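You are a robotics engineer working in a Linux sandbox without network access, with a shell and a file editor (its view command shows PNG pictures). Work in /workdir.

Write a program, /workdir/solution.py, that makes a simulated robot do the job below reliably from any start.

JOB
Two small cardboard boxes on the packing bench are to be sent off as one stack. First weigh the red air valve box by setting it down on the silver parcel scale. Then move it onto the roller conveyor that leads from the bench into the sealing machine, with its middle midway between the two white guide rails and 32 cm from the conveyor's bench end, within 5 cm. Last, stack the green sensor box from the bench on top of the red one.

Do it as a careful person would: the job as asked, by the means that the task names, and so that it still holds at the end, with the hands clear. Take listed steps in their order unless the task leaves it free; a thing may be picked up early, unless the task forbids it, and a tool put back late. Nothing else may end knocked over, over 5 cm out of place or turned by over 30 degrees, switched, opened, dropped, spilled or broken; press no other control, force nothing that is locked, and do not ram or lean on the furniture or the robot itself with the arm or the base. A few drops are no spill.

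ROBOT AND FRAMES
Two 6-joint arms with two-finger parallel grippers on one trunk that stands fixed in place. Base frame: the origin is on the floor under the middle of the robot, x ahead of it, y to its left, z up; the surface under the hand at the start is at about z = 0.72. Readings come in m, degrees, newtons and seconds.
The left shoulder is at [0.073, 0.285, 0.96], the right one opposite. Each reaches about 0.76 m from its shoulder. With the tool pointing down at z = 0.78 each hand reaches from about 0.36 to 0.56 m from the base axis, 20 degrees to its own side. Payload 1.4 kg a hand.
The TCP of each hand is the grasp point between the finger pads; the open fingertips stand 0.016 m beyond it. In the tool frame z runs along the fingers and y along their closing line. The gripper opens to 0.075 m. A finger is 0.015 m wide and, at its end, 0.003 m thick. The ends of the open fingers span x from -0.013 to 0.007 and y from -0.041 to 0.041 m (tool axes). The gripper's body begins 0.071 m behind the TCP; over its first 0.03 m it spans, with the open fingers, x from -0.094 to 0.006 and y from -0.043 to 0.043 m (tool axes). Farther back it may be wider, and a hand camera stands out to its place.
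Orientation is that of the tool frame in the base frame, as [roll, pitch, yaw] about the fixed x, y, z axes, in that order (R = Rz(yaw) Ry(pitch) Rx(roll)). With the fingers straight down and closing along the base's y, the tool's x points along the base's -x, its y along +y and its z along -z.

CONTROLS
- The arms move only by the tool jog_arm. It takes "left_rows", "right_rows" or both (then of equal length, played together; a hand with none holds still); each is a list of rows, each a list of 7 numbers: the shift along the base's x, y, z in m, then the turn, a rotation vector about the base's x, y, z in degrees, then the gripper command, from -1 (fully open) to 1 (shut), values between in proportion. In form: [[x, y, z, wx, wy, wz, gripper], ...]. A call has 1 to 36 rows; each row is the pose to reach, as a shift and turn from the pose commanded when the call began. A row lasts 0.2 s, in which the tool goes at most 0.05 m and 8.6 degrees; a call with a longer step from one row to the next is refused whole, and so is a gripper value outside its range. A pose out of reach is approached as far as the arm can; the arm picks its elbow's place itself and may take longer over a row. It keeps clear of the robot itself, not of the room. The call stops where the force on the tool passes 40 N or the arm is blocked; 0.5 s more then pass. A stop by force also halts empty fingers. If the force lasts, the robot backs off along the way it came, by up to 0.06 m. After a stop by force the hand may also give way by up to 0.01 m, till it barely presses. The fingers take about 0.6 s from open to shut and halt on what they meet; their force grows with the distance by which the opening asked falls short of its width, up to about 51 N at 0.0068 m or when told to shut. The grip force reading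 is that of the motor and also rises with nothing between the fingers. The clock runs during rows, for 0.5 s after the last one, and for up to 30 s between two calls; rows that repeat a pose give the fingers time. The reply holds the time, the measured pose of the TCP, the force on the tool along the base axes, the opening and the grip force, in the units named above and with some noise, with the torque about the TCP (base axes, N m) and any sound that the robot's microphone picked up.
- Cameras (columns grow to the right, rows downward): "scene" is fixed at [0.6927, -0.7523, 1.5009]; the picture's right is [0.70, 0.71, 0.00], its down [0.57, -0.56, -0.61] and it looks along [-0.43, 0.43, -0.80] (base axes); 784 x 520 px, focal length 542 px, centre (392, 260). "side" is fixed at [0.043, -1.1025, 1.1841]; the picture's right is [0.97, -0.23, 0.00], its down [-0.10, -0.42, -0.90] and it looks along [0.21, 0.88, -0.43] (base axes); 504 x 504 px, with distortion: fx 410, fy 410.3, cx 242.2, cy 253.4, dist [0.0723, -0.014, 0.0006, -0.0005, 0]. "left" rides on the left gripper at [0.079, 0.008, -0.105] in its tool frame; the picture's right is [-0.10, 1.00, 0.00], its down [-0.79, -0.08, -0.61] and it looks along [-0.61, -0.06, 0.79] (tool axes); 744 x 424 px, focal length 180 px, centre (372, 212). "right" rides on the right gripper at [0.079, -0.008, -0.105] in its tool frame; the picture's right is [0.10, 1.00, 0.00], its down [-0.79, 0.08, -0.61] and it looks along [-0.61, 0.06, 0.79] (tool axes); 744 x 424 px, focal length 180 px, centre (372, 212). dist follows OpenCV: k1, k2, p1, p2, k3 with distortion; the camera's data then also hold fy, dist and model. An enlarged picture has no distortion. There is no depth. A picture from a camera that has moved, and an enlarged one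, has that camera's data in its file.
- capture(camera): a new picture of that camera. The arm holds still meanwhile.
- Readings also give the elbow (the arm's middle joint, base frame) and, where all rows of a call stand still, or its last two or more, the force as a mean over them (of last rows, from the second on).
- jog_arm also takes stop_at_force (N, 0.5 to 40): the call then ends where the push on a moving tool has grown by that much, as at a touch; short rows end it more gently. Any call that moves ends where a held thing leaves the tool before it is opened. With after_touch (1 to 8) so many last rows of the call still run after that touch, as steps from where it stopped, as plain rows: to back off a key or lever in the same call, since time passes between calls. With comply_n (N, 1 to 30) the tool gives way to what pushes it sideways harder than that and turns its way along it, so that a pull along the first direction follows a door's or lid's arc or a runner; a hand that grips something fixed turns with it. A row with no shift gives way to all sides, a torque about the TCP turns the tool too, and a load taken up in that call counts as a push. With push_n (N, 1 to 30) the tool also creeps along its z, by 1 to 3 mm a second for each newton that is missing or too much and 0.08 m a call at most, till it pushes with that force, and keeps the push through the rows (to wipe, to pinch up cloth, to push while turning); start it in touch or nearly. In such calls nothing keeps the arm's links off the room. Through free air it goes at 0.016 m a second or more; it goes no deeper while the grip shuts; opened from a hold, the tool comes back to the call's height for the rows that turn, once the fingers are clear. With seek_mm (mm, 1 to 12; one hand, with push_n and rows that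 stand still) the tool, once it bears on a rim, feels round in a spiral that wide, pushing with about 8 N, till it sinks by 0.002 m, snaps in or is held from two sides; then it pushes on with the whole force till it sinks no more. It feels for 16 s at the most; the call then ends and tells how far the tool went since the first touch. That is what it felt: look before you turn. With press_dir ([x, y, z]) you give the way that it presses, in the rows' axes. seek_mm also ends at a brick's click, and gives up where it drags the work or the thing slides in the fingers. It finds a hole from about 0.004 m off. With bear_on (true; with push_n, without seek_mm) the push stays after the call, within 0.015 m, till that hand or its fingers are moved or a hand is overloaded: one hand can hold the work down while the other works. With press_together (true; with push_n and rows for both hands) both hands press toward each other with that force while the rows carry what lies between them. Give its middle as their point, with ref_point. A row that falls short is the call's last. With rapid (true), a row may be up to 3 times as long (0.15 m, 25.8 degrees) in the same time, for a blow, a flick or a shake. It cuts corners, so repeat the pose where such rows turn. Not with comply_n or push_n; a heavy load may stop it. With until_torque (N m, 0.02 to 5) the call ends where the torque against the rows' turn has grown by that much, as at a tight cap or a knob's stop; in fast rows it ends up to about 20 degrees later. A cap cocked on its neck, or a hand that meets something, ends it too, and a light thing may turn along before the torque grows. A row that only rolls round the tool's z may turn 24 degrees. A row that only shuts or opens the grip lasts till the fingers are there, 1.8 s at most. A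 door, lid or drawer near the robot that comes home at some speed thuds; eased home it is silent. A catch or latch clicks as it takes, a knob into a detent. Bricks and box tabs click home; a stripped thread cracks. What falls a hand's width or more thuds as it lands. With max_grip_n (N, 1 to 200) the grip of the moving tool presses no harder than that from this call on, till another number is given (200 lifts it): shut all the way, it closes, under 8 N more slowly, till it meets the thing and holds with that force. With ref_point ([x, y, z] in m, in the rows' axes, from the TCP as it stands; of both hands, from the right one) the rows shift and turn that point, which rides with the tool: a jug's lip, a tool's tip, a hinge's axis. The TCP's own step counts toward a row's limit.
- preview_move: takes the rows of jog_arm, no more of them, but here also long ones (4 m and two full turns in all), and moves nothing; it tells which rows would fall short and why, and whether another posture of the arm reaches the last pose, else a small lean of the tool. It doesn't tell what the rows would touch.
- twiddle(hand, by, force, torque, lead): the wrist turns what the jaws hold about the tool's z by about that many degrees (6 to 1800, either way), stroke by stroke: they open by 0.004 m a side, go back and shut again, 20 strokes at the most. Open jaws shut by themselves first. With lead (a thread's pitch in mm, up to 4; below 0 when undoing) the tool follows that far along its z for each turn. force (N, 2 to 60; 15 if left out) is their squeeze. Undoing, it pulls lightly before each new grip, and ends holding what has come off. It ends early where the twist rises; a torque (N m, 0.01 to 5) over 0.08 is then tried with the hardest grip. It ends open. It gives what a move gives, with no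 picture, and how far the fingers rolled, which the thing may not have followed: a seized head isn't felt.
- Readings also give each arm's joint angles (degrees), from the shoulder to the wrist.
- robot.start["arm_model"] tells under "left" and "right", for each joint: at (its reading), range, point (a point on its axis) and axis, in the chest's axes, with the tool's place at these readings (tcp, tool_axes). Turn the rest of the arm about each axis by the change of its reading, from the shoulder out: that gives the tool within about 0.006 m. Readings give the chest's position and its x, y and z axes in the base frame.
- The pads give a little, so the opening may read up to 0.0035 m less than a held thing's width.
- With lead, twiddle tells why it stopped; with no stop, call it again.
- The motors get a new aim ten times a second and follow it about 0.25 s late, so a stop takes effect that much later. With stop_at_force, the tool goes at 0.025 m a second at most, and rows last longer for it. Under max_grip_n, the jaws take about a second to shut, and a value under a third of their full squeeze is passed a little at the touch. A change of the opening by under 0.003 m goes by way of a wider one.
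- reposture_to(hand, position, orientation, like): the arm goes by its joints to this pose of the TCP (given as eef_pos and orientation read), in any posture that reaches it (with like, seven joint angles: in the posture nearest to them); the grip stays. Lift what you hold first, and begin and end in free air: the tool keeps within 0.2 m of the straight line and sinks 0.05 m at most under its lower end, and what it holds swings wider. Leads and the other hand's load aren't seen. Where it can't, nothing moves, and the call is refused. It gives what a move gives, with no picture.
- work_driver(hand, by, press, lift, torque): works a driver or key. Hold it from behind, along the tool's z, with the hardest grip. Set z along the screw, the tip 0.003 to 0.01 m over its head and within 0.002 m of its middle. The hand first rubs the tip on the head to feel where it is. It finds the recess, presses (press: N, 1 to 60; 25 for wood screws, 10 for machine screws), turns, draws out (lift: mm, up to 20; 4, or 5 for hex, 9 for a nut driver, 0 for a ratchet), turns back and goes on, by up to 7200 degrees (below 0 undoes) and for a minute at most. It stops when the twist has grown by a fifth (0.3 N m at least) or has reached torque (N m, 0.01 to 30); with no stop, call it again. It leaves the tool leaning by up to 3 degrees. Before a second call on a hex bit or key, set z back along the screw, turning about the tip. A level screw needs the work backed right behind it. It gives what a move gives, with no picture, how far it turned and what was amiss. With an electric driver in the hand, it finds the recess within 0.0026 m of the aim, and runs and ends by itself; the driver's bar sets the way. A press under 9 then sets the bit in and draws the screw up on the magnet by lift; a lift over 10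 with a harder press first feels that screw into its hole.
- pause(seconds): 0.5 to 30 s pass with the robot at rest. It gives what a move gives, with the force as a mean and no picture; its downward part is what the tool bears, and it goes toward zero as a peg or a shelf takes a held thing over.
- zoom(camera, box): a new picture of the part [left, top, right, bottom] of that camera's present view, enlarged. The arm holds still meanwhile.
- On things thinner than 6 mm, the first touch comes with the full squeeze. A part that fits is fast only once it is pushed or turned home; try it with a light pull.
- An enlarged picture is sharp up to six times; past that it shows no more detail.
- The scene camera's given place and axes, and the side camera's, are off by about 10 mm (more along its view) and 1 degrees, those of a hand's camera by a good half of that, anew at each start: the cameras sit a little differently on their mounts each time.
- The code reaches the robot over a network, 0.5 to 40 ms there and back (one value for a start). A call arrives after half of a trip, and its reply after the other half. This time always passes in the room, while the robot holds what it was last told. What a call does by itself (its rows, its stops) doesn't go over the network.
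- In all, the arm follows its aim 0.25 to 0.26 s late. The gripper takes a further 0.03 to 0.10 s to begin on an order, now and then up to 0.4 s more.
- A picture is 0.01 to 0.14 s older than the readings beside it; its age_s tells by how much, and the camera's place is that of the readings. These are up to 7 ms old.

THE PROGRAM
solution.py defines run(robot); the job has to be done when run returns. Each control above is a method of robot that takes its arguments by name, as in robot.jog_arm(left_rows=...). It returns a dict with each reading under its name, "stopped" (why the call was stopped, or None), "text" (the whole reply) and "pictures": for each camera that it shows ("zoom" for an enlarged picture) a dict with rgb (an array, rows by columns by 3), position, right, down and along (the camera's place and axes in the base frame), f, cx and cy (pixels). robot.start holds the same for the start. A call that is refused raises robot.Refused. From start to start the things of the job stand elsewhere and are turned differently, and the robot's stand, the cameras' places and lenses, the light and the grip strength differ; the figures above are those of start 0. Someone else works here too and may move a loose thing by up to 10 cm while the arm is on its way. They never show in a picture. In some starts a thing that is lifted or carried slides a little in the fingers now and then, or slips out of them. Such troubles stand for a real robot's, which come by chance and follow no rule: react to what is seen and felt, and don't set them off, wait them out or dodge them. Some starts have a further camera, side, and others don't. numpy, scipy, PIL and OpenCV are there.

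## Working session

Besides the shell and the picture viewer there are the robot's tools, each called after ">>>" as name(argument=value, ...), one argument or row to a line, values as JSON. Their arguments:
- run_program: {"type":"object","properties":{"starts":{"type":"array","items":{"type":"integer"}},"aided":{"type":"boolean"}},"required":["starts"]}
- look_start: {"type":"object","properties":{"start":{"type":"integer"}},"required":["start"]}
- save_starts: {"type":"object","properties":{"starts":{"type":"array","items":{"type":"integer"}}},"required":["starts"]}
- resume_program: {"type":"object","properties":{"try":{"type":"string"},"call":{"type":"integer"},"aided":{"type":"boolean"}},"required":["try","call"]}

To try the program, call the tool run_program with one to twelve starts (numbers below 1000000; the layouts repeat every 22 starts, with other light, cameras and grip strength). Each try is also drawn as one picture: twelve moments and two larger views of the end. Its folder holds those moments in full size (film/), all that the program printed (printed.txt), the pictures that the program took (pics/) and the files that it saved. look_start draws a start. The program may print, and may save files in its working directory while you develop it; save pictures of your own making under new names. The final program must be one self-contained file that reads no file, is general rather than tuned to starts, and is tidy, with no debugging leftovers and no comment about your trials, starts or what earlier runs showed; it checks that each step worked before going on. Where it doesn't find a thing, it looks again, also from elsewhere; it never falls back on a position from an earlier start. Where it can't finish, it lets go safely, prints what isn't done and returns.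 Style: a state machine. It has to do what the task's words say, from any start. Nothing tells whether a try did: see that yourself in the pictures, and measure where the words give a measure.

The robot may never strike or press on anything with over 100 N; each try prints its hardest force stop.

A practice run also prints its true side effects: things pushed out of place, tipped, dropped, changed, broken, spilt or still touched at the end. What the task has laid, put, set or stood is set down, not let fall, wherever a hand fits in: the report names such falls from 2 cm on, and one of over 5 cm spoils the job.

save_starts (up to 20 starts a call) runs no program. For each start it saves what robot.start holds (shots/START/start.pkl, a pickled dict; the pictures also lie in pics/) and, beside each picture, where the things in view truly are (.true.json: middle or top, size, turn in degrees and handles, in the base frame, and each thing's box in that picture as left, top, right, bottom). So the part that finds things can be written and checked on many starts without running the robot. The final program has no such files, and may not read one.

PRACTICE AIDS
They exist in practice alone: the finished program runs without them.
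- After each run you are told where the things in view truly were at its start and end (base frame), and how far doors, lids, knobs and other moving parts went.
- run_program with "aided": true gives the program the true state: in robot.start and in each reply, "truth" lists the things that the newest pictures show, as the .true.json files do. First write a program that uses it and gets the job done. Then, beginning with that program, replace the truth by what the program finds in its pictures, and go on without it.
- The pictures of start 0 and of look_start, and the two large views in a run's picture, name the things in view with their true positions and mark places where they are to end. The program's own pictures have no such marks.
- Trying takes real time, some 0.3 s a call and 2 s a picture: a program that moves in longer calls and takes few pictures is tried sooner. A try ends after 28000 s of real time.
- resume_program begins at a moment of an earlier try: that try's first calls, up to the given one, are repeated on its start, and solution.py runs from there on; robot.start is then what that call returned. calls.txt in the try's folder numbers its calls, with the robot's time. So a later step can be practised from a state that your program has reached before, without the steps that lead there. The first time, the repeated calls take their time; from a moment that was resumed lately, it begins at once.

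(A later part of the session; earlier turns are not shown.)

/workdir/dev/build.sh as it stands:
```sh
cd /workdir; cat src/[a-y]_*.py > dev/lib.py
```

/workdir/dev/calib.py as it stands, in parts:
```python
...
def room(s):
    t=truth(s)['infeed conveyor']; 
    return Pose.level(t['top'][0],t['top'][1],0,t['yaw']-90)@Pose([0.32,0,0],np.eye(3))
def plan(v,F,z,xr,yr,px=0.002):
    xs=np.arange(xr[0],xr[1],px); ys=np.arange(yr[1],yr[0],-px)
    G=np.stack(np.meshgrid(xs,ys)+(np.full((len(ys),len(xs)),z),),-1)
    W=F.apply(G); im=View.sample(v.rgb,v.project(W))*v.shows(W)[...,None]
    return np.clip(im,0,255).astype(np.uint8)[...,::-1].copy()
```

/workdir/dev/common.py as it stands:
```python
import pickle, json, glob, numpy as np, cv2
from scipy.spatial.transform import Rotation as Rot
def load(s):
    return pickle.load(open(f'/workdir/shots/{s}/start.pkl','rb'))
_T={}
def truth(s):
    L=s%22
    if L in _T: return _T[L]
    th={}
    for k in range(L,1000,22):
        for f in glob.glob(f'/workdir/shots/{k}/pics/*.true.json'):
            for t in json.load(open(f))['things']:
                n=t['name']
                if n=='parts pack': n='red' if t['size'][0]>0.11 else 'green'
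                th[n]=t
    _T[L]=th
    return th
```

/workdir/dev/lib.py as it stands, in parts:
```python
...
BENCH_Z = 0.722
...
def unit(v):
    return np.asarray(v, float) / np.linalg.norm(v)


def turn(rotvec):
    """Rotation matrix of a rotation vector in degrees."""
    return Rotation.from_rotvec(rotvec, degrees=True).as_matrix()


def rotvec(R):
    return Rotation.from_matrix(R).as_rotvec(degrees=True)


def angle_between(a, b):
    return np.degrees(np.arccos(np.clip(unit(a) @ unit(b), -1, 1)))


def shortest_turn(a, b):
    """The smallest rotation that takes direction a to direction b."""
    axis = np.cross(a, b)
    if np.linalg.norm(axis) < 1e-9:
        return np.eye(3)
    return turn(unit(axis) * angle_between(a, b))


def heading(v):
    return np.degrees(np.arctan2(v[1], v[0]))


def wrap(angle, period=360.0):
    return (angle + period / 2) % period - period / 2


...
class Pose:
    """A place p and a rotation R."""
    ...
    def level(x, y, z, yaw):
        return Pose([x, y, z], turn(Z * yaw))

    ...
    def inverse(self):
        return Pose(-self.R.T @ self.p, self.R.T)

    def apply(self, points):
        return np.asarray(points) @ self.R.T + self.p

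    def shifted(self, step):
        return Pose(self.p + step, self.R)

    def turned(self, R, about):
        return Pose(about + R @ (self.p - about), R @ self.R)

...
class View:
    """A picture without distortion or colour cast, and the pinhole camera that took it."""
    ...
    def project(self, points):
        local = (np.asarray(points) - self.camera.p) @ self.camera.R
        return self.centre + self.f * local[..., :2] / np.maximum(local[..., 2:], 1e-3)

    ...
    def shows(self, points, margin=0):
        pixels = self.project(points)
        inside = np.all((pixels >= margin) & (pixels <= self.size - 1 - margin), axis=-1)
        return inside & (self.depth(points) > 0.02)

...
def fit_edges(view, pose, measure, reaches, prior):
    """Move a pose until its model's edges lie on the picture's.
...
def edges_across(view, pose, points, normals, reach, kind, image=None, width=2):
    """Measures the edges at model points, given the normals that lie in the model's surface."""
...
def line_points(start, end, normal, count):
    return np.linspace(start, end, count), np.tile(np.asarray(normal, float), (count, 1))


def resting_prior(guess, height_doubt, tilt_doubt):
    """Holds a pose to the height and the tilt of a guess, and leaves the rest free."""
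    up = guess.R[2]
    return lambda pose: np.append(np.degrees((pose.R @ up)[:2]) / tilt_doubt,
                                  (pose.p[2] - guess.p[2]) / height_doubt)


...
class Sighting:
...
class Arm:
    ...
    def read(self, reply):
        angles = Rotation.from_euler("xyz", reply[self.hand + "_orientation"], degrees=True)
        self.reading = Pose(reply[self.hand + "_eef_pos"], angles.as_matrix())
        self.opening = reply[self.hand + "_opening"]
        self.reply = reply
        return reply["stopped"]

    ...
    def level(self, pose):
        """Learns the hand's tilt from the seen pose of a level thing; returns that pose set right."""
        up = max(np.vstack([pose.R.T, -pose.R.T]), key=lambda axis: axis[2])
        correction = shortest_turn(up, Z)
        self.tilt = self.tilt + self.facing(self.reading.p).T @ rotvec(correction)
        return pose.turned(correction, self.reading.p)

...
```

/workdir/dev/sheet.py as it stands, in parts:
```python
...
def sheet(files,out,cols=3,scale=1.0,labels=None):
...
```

View /workdir/dev/sheet.png

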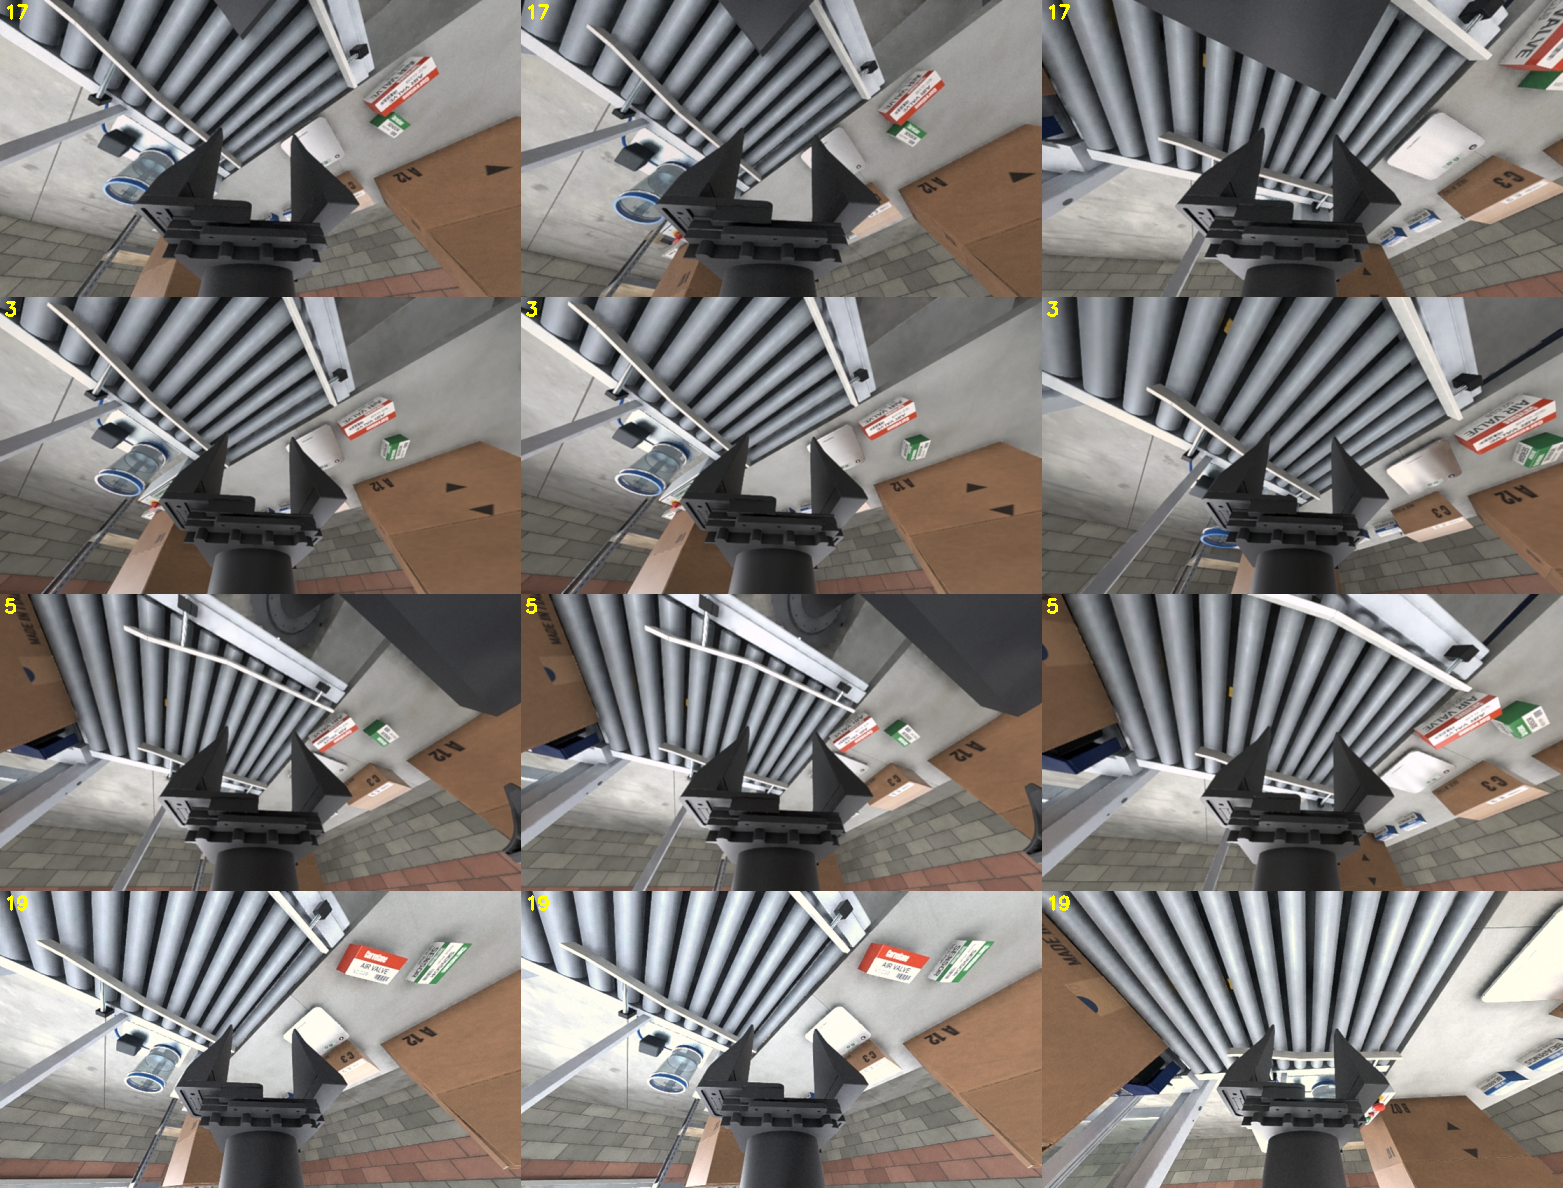

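```bash
cd /workdir; cat > src/e_conveyor.py <<'E'
# ------------------------------------------------------------------------------------ conveyor

# The conveyor's frame lies in the roller tops at the bench end, midway between the guide rails,
# with x toward the bench.
ROLLER_Z = 0.72
ROLLER_PITCH, ROLLER_RADIUS = 0.0615, 0.022
ROLLERS = -0.037 - ROLLER_PITCH * np.arange(11)
BENCH_EDGE = -0.005
RAIL_X = np.array([-0.55, -0.50, -0.34, -0.025])
RAIL_Y = np.array([0.165, 0.165, 0.20, 0.21])
RAIL_HALF, RAIL_LOW, RAIL_HIGH = 0.004, 0.01, 0.04
GOAL = np.array([-0.32, 0.0, 0.0])


def roller_outlines(eye):
    """Points and normals along the far side of each roller, as seen from a place."""
    lines = []
    for x in ROLLERS:
        axis = np.array([x, 0, -ROLLER_RADIUS])
        sight = (axis - eye) * [1, 0, 1]
        away = np.copysign(1, sight[0])
        lean = 90 + np.degrees(np.arcsin(min(ROLLER_RADIUS / np.linalg.norm(sight), 1)))
        edge = axis + ROLLER_RADIUS * turn(-away * lean * Y) @ unit(sight)
        lines.append(line_points(edge - 0.15 * Y, edge + 0.15 * Y, away * X, 9))
    return tuple(map(np.concatenate, zip(*lines)))


def rail_outline(eye, side):
    """Points and normals along both outlines of one guide rail, as seen from a place."""
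    x = np.linspace(RAIL_X[0] + 0.01, RAIL_X[-1] - 0.01, 44)
    y = side * np.interp(x, RAIL_X, RAIL_Y)
    points = [np.stack([x, y + face * RAIL_HALF,
                        np.where(face * (eye[1] - y) > RAIL_HALF, RAIL_LOW, RAIL_HIGH)], axis=1)
              for face in (-1, 1)]
    return np.concatenate(points), np.repeat([-Y, Y], len(x), axis=0)


def conveyor_guesses(view, near, within, cell=0.005):
    """Poses at which a field of evenly spaced stripes ends at a plain bench."""
    def stripes(frame):
        rgb, seen = view.plan(frame, within + 0.35, cell)
        light = np.log(rgb.mean(axis=2) + 15)
        return (light - cv2.GaussianBlur(light, (0, 0), 0.025 / cell)) * seen, seen

    detail, _ = stripes(Pose.level(near[0], near[1], ROLLER_Z - 0.01, 0))
    fx, fy = np.meshgrid(*[np.fft.fftfreq(1024, cell)] * 2)
    spectrum = np.abs(np.fft.fft2(np.tanh(detail / 0.2), fx.shape))
    peak = np.argmax(spectrum * (np.abs(np.hypot(fx, fy) * ROLLER_PITCH - 1) < 0.12))
    template = np.zeros((int(0.52 / cell), int(0.7 / cell)), np.float32)
    template[:, :int(0.55 / cell)], template[:, int(0.55 / cell):] = 1, -2
    guesses = []
    for flip in (0, 180):
        frame = Pose.level(near[0], near[1], ROLLER_Z, heading([fx.flat[peak], fy.flat[peak]]) + flip)
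        detail, seen = stripes(frame.shifted(-0.01 * Z))
        wave = detail * np.exp(2j * np.pi * np.arange(len(seen)) * cell / ROLLER_PITCH)
        blur = (0.015 / cell, 0.025 / cell)
        share = np.abs(ndimage.gaussian_filter(wave, blur)) / np.sqrt(
            ndimage.gaussian_filter(detail ** 2, blur) + 0.05 ** 2)
        match = cv2.matchTemplate((np.clip((share - 0.35) / 0.15, -0.5, 1) * seen).astype(np.float32),
                                  template, cv2.TM_CCORR)
        _, score, _, place = cv2.minMaxLoc(match)
        x, y = (np.array(place) - len(seen) // 2) * cell + [0.55, 0.29]
        guesses.append((score, frame @ Pose.level(x, y, 0, 0)))
    return [pose for _, pose in sorted(guesses, key=lambda guess: -guess[0])]


def refine_conveyor(view, guess, doubt):
    """Fits rollers and bench edge, then slides the fit along the rollers until the rails match."""
    def across(pose, reach):
        yield edges_across(view, pose, *roller_outlines(pose.inverse().apply(view.camera.p)), reach, "drop")
        end = np.array([BENCH_EDGE, 0, BENCH_Z - ROLLER_Z])
        yield edges_across(view, pose, *line_points(end - 0.25 * Y, end + 0.2 * Y, -X, 40), reach, "drop")

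    def rails(pose, reach):
        for side in (-1, 1):
            outline = rail_outline(pose.inverse().apply(view.camera.p), side)
            yield edges_across(view, pose, *outline, reach, "drop")

    def support(parts):
        return [np.mean((np.abs(offsets) < 1.6) * weights) if len(weights) > 8 else 0.0
                for _, _, offsets, weights in parts]

    def slide(pose, axis, parts, worth):
        options = [pose.shifted(pose.R @ axis * shift) for shift in np.arange(-0.09, 0.091, 0.003)]
        return max(options, key=lambda option: worth(support(parts(option, 2.5))))

    prior = resting_prior(guess, *doubt)
    per_metre = view.f / np.linalg.norm(guess.apply(GOAL / 2) - view.camera.p)
    reaches = [max(length * per_metre, 2.5) for length in (0.022, 0.015, 0.008, 0.005)]
    pose, _ = fit_edges(view, guess, lambda *at: list(across(*at))[:1], reaches, prior)
    pose = max((pose.shifted(pose.R[:, 0] * ROLLER_PITCH * k) for k in (-1, 0, 1)),
               key=lambda option: np.sum(list(across(option, reaches[1]))[1][3]))
    pose, _ = fit_edges(view, pose, across, reaches[1:], prior)
    pose = slide(pose, Y, rails, sum)
    pose, _ = fit_edges(view, pose, lambda *at: [*across(*at), *rails(*at)], reaches[2:], prior)
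    return pose, support([*across(pose, 3), *rails(pose, 3)])


E
sh dev/build.sh
cat > dev/t_conv.py <<'E'
import sys,time,pickle; sys.path.insert(0,'dev')
from calib import *; from sheet import sheet
np.set_printoptions(precision=2,suppress=True,linewidth=200)
def logview(e):
    R=e[3]; v=View(dict(rgb=e[1],f=180.,cx=372,cy=212,position=e[2],right=R[:,0],down=R[:,1],along=R[:,2])); v.hidden=e[4]; return v
def overlay(v,P,k=1.0):
    im=np.clip(v.rgb,0,255).astype(np.uint8)[...,::-1].copy(); im=cv2.resize(im,None,fx=k,fy=k,interpolation=cv2.INTER_CUBIC)
    eye=P.inverse().apply(v.camera.p)
    for pts,c in ((roller_outlines(eye)[0],(0,255,0)),(rail_outline(eye,1)[0],(0,0,255)),(rail_outline(eye,-1)[0],(255,0,255)),(np.linspace([BENCH_EDGE,-.25,0.002],[BENCH_EDGE,.2,0.002],30),(255,128,0))):
        for q in (v.project(P.apply(pts))[v.shows(P.apply(pts))]+0.5)*k-0.5: cv2.circle(im,tuple((q*16).astype(int)),14,c,-1,cv2.LINE_AA,4)
    return im
def err(P,s):
    C=room(s); return C.inverse().apply(P.apply(GOAL))*1000-[-320,0,720], round(wrap(P.yaw-C.yaw),1), round(angle_between(P.R[:,2],Z),1)
if __name__=='__main__':
    ims=[]
    for s in (17,3,5,19,0,12):
        L=pickle.load(open(f'runs/006_start{s}/log.pkl','rb'))
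        for e in (L[1],L[2],L[4]):
            v=logview(e); t=time.time()
            G=conveyor_guesses(v,room(s).apply([-0.2,0,0]),0.25); P,q=refine_conveyor(v,G[0],(0.01,4))
            Q=P.turned(shortest_turn(P.R[:,2],Z),e[5])
            print(s,'guess',err(G[0],s)[:2],'fit',err(Q,s)[:2],err(P,s)[2],np.array(q),round(time.time()-t,2)); ims.append(overlay(v,P))
    sheet([ims[i] for i in (1,4,7,8,10,11)],'dev/s1.png',2)
E
python dev/t_conv.py
```

```text
17 guess (array([ 61.12, -46.45,   0.  ]), np.float64(1.4)) fit (array([ 9.44, 64.25, -5.25]), np.float64(0.5)) 3.5 [0.94 0.78 0.19 0.6 ] 0.16
17 guess (array([ 37.09, -58.11,   0.  ]), np.float64(2.1)) fit (array([ -3.03, -12.07,   2.8 ]), np.float64(1.0)) 3.6 [0.96 0.68 0.83 0.96] 0.12
17 guess (array([19.63, 28.73,  0.  ]), np.float64(0.7)) fit (array([-11.14,  -9.98,   3.61]), np.float64(1.0)) 4.9 [0.88 0.5  0.77 0.7 ] 0.13
3 guess (array([ 68.91, -58.65,   0.  ]), np.float64(3.9)) fit (array([12.72, 69.2 , -0.69]), np.float64(2.9)) 1.4 [0.83 1.   0.16 0.41] 0.13
3 guess (array([ 47.52, -35.66,   0.  ]), np.float64(4.4)) fit (array([ 6.37, -8.74, -1.18]), np.float64(3.3)) 1.5 [1.   0.98 0.73 0.98] 0.13
3 guess (array([ 75.98, -17.66,   0.  ]), np.float64(3.4)) fit (array([  5.75, -69.03,  -6.86]), np.float64(1.7)) 3.1 [0.7  1.   0.47 0.09] 0.12
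5 guess (array([ 25.52, -22.31,   0.  ]), np.float64(1.4)) fit (array([ 12.49, 172.84,  -1.31]), np.float64(3.2)) 2.2 [0.65 0.85 0.15 0.12] 0.12
5 guess (array([ 40.6 , -17.91,   0.  ]), np.float64(2.1)) fit (array([-58.65,  86.82,  -8.43]), np.float64(1.5)) 5.4 [0.67 0.79 0.24 0.47] 0.12
5 guess (array([ 90.74, -21.07,   0.  ]), np.float64(2.1)) fit (array([  88.02, -329.37,    3.63]), np.float64(2.8)) 2.2 [0.57 0.   0.   0.29] 0.11
19 guess (array([ 26.73, -39.38,   0.  ]), np.float64(2.7)) fit (array([ 4.82, -6.17, -5.46]), np.float64(1.3)) 2.5 [0.96 1.   0.83 0.5 ] 0.12
19 guess (array([25.15, -7.37,  0.  ]), np.float64(1.4)) fit (array([7.53, 7.84, 2.22]), np.float64(1.7)) 2.9 [0.98 1.   0.85 1.  ] 0.12
19 guess (array([ 36.75, -72.08,   0.  ]), np.float64(1.4)) fit (array([10.6 ,  8.22,  7.9 ]), np.float64(1.2)) 2.7 [0.97 0.94 0.83 0.  ] 0.11
0 guess (array([ 55.88, -36.59,   0.  ]), np.float64(1.4)) fit (array([-5.27,  4.28, -0.56]), np.float64(-0.5)) 3.9 [0.73 1.   0.81 0.87] 0.13
0 guess (array([ 29.33, -53.88,   0.  ]), np.float64(-0.7)) fit (array([-8.07, -8.62,  3.67]), np.float64(0.1)) 3.5 [0.97 1.   0.85 0.87] 0.13
0 guess (array([  48.3, -134.1,    0. ]), np.float64(-0.7)) fit (array([ -13.2 , -142.78,    5.48]), np.float64(0.1)) 4.2 [0.95 1.   0.75 0.14] 0.13
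12 guess (array([ 64.54, -18.69,   0.  ]), np.float64(-1.4)) fit (array([ 2.65,  1.08, -1.58]), np.float64(-0.8)) 1.8 [0.98 1.   0.64 0.79] 0.12
12 guess (array([ 60., -40.,   0.]), np.float64(0.0)) fit (array([ 9.37, 45.59,  2.71]), np.float64(-0.2)) 0.8 [0.93 1.   0.18 0.21] 0.13
12 guess (array([ 99.38, -49.75,   0.  ]), np.float64(-0.7)) fit (array([ 62.94, 107.24,   4.28]), np.float64(-0.6)) 2.0 [0.79 0.23 0.13 0.  ] 0.11
```

View /workdir/dev/s1.png

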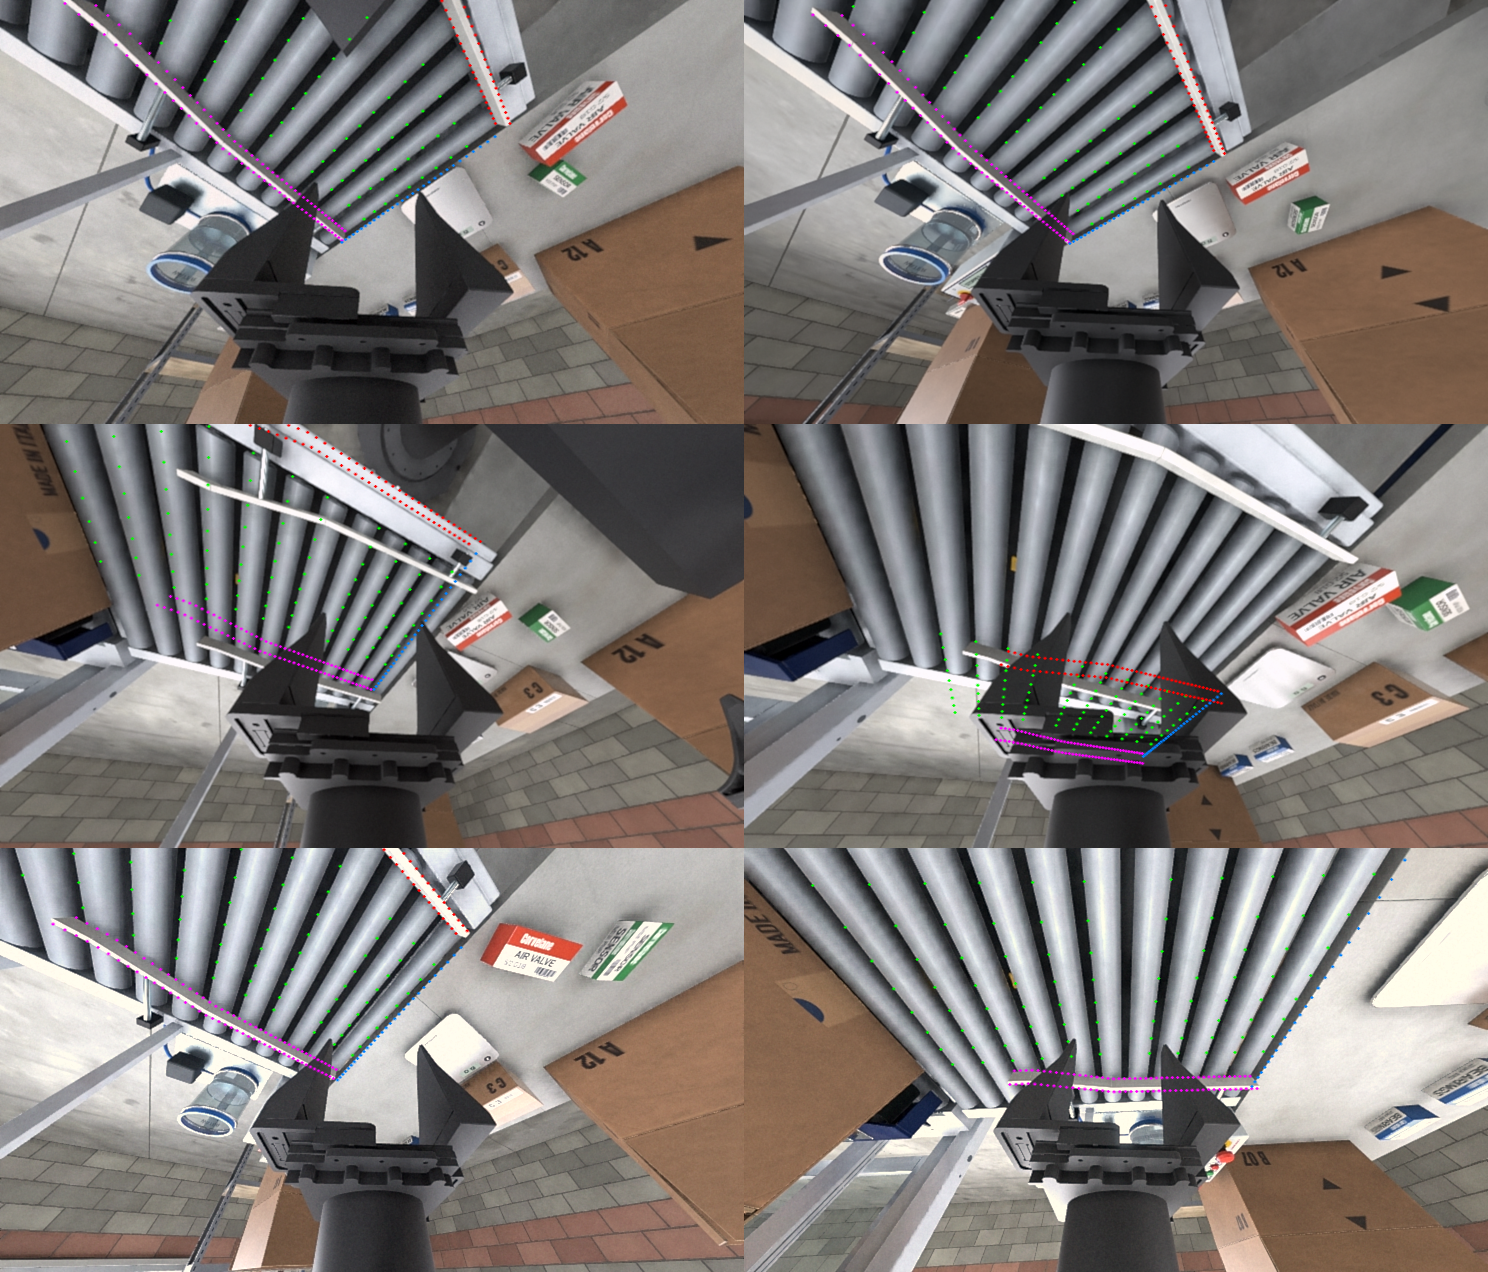

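```bash
cd /workdir; python - <<'E'
s=open('src/e_conveyor.py').read()
a=s.index('def refine_conveyor')
s=s[:a]+'''def refine_conveyor(view, guess, doubt):
    """Fits the rollers, then finds the bench end among them and the rails along them."""
    def rollers(pose, reach, places=ROLLERS):
        outlines = roller_outlines(pose.inverse().apply(view.camera.p), places)
        yield edges_across(view, pose, *outlines, reach, "drop")

    def bench_end(pose, reach):
        end = np.array([BENCH_EDGE, 0, BENCH_Z - ROLLER_Z])
        yield edges_across(view, pose, *line_points(end - 0.25 * Y, end + 0.2 * Y, -X, 40), reach, "drop")

    def rails(pose, reach):
        for side in (-1, 1):
            outline = rail_outline(pose.inverse().apply(view.camera.p), side)
            yield edges_across(view, pose, *outline, reach, "drop")

    def whole(pose, reach):
        return [*rollers(pose, reach), *bench_end(pose, reach), *rails(pose, reach)]

    def support(parts, within=1.6):
        return np.array([np.sum((np.abs(offsets) < within) * weights) / max(len(weights), 20)
                         for _, _, offsets, weights in parts])

    def ends_here(pose):
        last, beyond = (support(rollers(pose, reaches[2], ROLLERS[:2] + shift), reaches[2])
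                        for shift in (0, 2 * ROLLER_PITCH))
        return last - beyond + support(bench_end(pose, reaches[2]), reaches[2])

    def slid(pose, axis, shifts):
        return [pose.shifted(pose.R @ axis * shift) for shift in shifts]

    def fit(start, measure, reaches):
        level = resting_prior(guess, *doubt)
        return fit_edges(view, start, measure, reaches, lambda pose: np.append(
            level(pose), (pose.p - start.p) @ start.R[:, 1] / 0.01))

    per_metre = view.f / np.linalg.norm(guess.apply(GOAL / 2) - view.camera.p)
    reaches = [max(length * per_metre, 2.5) for length in (0.02, 0.014, 0.008, 0.005)]
    pose, _ = max((fit(start, rollers, reaches) for start in slid(guess, X, (-0.02, 0, 0.02))),
                  key=lambda result: result[1])
    pose = max(slid(pose, X, ROLLER_PITCH * np.arange(-2, 3)), key=ends_here)
    pose, _ = fit(pose, rollers, reaches[1:])
    pose = max(slid(pose, Y, np.arange(-0.15, 0.15, 0.003)), key=lambda at: support(rails(at, 2.5)).sum())
    pose, _ = fit(pose, whole, reaches[2:])
    shares = support(whole(pose, 3))
    return Sighting(pose, min(shares[0], 2 * shares[1], shares[2:].mean() + shares[2:].min() / 4)), shares


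'''
s=s.replace("def roller_outlines(eye):","def roller_outlines(eye, places):").replace("    for x in ROLLERS:","    for x in places:")
s=s.replace("* cell + [0.55, 0.29]","* cell + [0.51, 0.32]").replace("ROLLER_PITCH * np.arange(11)","ROLLER_PITCH * np.arange(9)")
open('src/e_conveyor.py','w').write(s)
s=open('dev/t_conv.py').read()
s=s.replace("roller_outlines(eye)","roller_outlines(eye,ROLLERS)")
a=s.index("if __name__")
s=s[:a]+'''if __name__=='__main__':
  ims=[]
  if sys.argv[1]=='hand':
    for s in (17,3,5,19,0,12):
        L=pickle.load(open(f'runs/006_start{s}/log.pkl','rb'))
        for e in (L[1],L[2],L[4]):
            v=logview(e); t=time.time()
            G=conveyor_guesses(v,room(s).apply([-0.2,0,0]),0.25); S,q=refine_conveyor(v,G[0],(0.01,4)); P=S.pose
            E=shortest_turn(P.R[:,2],Z); Q=P.turned(E,e[5])
            print(s,'guess',err(G[0],s)[0],'fit',*err(Q,s)[:2],'tilt',turn(-Z*heading(e[5]-[0.06,-0.3,0]))@rotvec(E),q,round(S.quality,2),round(time.time()-t,2)); ims.append(overlay(v,P))
    sheet([ims[i] for i in (0,5,6,7,8,17)],'dev/s1.png',2)
  else:
    for s in range(40):
        d=load(s)
        if sys.argv[1] not in d['pictures']: continue
        v=View(d['pictures'][sys.argv[1]]); t=time.time()
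        G=conveyor_guesses(v,[0.3,-0.25],0.55); S,q=refine_conveyor(v,G[0],(0.003,0.7)); P=S.pose
        print(s,'guess',err(G[0],s)[0],'fit',*err(P,s),q,round(S.quality,2),round(time.time()-t,2))
'''
open('dev/t_conv.py','w').write(s)
E
sh dev/build.sh; python dev/t_conv.py hand;  python dev/t_conv.py scene
```

```text
17 guess [ 20.4  -17.43   0.  ] fit [ 0.17 -0.38 -3.48] 0.9 tilt [2.91 3.11 0.  ] [0.95 0.75 0.82 0.96] 0.95 0.17
17 guess [ -3.99 -29.61   0.  ] fit [ -3.04 -12.19   2.83] 1.0 tilt [2.89 2.02 0.  ] [0.96 0.68 0.83 0.96] 0.96 0.14
17 guess [-20.75  58.22   0.  ] fit [-10.67 -10.08   3.88] 1.0 tilt [3.48 3.44 0.  ] [0.87 0.5  0.77 0.7 ] 0.87 0.13
3 guess [ 26.95 -31.48   0.  ] fit [17.41 -7.29 -1.29] 3.1 tilt [1.47 0.1  0.  ] [0.96 1.   0.7  0.5 ] 0.73 0.15
3 guess [ 5.34 -8.82  0.  ] fit [ 6.32 -8.69 -1.18] 3.3 tilt [1.52 0.02 0.  ] [1.   0.98 0.73 0.98] 1.0 0.15
3 guess [34.26  9.9   0.  ] fit [ 0.97 -0.92 -0.38] 3.3 tilt [1.65 0.4  0.  ] [1.   0.96 0.73 0.65] 0.85 0.15
5 guess [-15.2    6.71   0.  ] fit [-45.26  94.53   0.29] 2.9 tilt [1.43 1.85 0.  ] [0.86 0.04 0.26 0.35] 0.09 0.14
5 guess [-0.47 10.6   0.  ] fit [-46.55 -10.41   3.3 ] 2.9 tilt [1.25 0.89 0.  ] [1.   0.89 0.35 0.48] 0.5 0.14
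5 guess [49.68  7.47  0.  ] fit [71.37  5.6   2.5 ] 3.4 tilt [2.4  1.05 0.  ] [0.93 0.3  0.65 0.55] 0.59 0.14
19 guess [-14.62 -11.27   0.  ] fit [ 5.74  0.79 -8.41] 1.1 tilt [ 2.33 -1.73  0.  ] [0.96 1.   0.84 0.68] 0.93 0.14
19 guess [-15.58  21.62   0.  ] fit [7.65 8.03 2.15] 1.7 tilt [ 2.35 -1.69  0.  ] [0.98 1.   0.85 1.  ] 0.98 0.14
19 guess [ -3.97 -43.07   0.  ] fit [11.17  9.04  8.36] 1.2 tilt [ 2.35 -1.47  0.  ] [0.96 0.97 0.82 0.  ] 0.41 0.14
0 guess [15.16 -7.59  0.  ] fit [-5.9   4.13 -0.39] -0.5 tilt [1.48 3.71 0.  ] [0.73 1.   0.81 0.87] 0.73 0.14
0 guess [-10.3  -23.39   0.  ] fit [-7.99 -8.56  3.68] 0.0 tilt [1.79 3.06 0.  ] [0.97 1.   0.85 0.83] 0.97 0.14
0 guess [   8.68 -103.6     0.  ] fit [-12.93 -11.44   5.9 ] -0.1 tilt [2.16 3.78 0.  ] [0.82 1.   0.77 0.1 ] 0.46 0.14
12 guess [25.26 12.26  0.  ] fit [-0.22  0.94 -2.1 ] -0.8 tilt [-0.75  2.2   0.  ] [0.98 1.   0.73 0.77] 0.93 0.14
12 guess [ 20. -10.   0.] fit [ 0.96 -6.92  3.12] -0.6 tilt [-0.21  2.62  0.  ] [0.98 1.   0.91 0.97] 0.98 0.15
12 guess [ 59.76 -19.26   0.  ] fit [ -1.62 -13.54   5.23] -0.6 tilt [-0.06  3.11  0.  ] [0.99 1.   0.81 0.63] 0.88 0.14
0 guess [ -85. -109.    0.] fit [ -42.88 -203.85    1.45] 179.3 0.5 [0.86 0.3  0.2  0.37] 0.33 0.2
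1 guess [-66.36  31.87   0.  ] fit [-11.16   2.35   5.49] -0.4 0.5 [1.   0.66 0.74 0.57] 0.8 0.19
2 guess [-89.5  -90.28   0.  ] fit [-107.13  -88.52    1.66] 178.0 0.9 [0.94 0.26 0.25 0.41] 0.39 0.19
3 guess [-21.48 -13.51   0.  ] fit [ -1.3  -16.23 -15.81] 1.9 1.4 [1.   1.   0.78 0.78] 0.98 0.18
4 guess [-84.67 -98.69   0.  ] fit [-44.29 -95.79  -2.99] 179.7 0.2 [0.94 0.93 0.21 0.41] 0.37 0.18
5 guess [ 7.55 22.56  0.  ] fit [-2.8  18.36 -4.29] -0.2 1.4 [0.92 0.79 0.6  0.64] 0.77 0.18
6 guess [-58.99  24.33   0.  ] fit [ 9.19 25.91 -8.47] 0.0 1.0 [0.95 1.   0.34 0.54] 0.52 0.18
7 guess [-42.42  68.21   0.  ] fit [-14.17  34.71  -7.04] -0.3 0.8 [0.9  1.   0.75 0.33] 0.62 0.19
8 guess [ -84.44 -107.08    0.  ] fit [-37.66 -94.19  -0.84] 178.7 0.2 [0.95 0.82 0.21 0.41] 0.36 0.19
9 guess [-28.48  16.96   0.  ] fit [ -4.81 -10.05  12.55] 0.6 0.8 [0.95 1.   0.66 0.24] 0.51 0.21
10 guess [-6.55 -0.21  0.  ] fit [-8.02 -8.69 -2.76] -0.2 0.0 [0.83 1.   0.   0.53] 0.27 0.18
11 guess [-95.58 -82.49   0.  ] fit [-110.88  -73.07    0.6 ] -179.2 0.3 [0.98 0.43 0.22 0.25] 0.29 0.19
12 guess [-55.55  57.89   0.  ] fit [  9.39  28.01 -14.27] 1.0 2.0 [0.9  1.   0.86 0.17] 0.56 0.19
13 guess [-20.8   -3.82   0.  ] fit [ -8.75 -17.92   4.66] 0.6 0.8 [1.   1.   0.   0.75] 0.38 0.2
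14 guess [-50.  31.   0.] fit [-0.29  1.9   3.89] -0.4 0.5 [1.   1.   0.74 0.65] 0.86 0.19
15 guess [-86.42 -94.5    0.  ] fit [ -44.93 -165.13    0.36] -179.8 0.6 [0.87 0.68 0.11 0.29] 0.23 0.19
16 guess [-38.74  16.74   0.  ] fit [  5.39 -10.28   5.25] 0.4 0.2 [1.   0.68 0.64 0.7 ] 0.83 0.18
17 guess [-30.  22.   0.] fit [10.34 -6.87  8.21] -0.1 0.7 [0.9  0.6  0.7  0.39] 0.64 0.18
18 guess [ 23.71 178.98   0.  ] fit [18.86 27.28 -6.18] 0.6 0.5 [0.93 1.   0.   0.29] 0.14 0.18
19 guess [-70.14  12.76   0.  ] fit [-6.12  5.91 -9.06] 0.5 1.3 [1.   1.   0.67 0.79] 0.9 0.18
20 guess [20.59 -5.72  0.  ] fit [ 20.85   5.16 -20.15] -0.1 1.9 [0.89 0.94 0.35 0.72] 0.62 0.17
21 guess [-26.45  33.02   0.  ] fit [ 9.24  3.37 -2.63] -0.1 1.3 [1.   1.   0.75 0.6 ] 0.83 0.18
22 guess [  3.57 -12.29   0.  ] fit [ -6.02 -22.2    6.72] 0.7 0.7 [0.93 1.   0.   0.48] 0.24 0.17
23 guess [-46.13  17.06   0.  ] fit [-17.12  -5.56  13.72] 0.1 1.9 [0.99 0.58 0.77 0.35] 0.65 0.18
24 guess [-48.    44.35   0.  ] fit [ 2.86 14.4   5.3 ] -0.1 1.3 [1.   1.   0.98 0.38] 0.78 0.18
25 guess [-44.59  37.12   0.  ] fit [8.37 9.03 1.06] -0.3 1.1 [1.   1.   0.65 0.84] 0.91 0.18
26 guess [-129.74  -87.75    0.  ] fit [-88.84 -79.66  -6.99] -179.3 2.1 [0.78 0.6  0.34 0.21] 0.33 0.19
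27 guess [-72.72  51.63   0.  ] fit [-3.76 24.02  6.53] -0.0 1.1 [0.99 0.77 0.66 0.85] 0.92 0.18
28 guess [-27.39  83.96   0.  ] fit [-25.28   5.57  -2.71] 0.9 0.7 [0.99 0.85 0.   0.45] 0.22 0.17
29 guess [-90.69 -77.38   0.  ] fit [-112.89 -131.91   -1.06] 179.8 0.3 [0.83 0.22 0.11 0.34] 0.26 0.18
30 guess [-48.46  15.25   0.  ] fit [ 10.48 -11.39   6.09] 0.2 0.8 [1.   0.85 0.69 0.4 ] 0.64 0.18
31 guess [-28.56  -0.51   0.  ] fit [ 0.86 -5.35  4.34] 0.5 0.4 [0.93 1.   0.77 0.67] 0.89 0.18
32 guess [-66.15  37.81   0.  ] fit [-2.52 -1.03  1.6 ] -0.2 0.1 [1.   1.   0.67 0.59] 0.78 0.18
33 guess [-84.42 -73.64   0.  ] fit [-37.78 -72.58   0.78] 179.5 0.1 [0.94 0.85 0.25 0.23] 0.3 0.18
34 guess [ -94.31 -105.7     0.  ] fit [-107.26  -55.9    -1.01] -178.9 0.4 [0.96 0.34 0.37 0.19] 0.33 0.18
35 guess [-21.18  33.09   0.  ] fit [12.13  0.48 -5.61] -0.0 0.9 [1.   1.   0.82 0.87] 1.0 0.19
36 guess [-148.53 -125.92    0.  ] fit [-90.41 -28.84  -6.17] 179.2 1.7 [0.96 0.97 0.3  0.16] 0.27 0.17
37 guess [-21.77  14.04   0.  ] fit [ -4.85 -17.4    1.2 ] 0.4 0.6 [1.   1.   0.77 0.44] 0.72 0.17
38 guess [-54.23  -7.95   0.  ] fit [  5.03 -13.74  -9.51] 0.3 0.9 [1.   0.63 0.64 0.89] 0.92 0.18
39 guess [-42.74  39.48   0.  ] fit [ -3.96   2.13 -17.01] 0.5 1.4 [0.91 0.68 0.73 0.37] 0.64 0.18
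```

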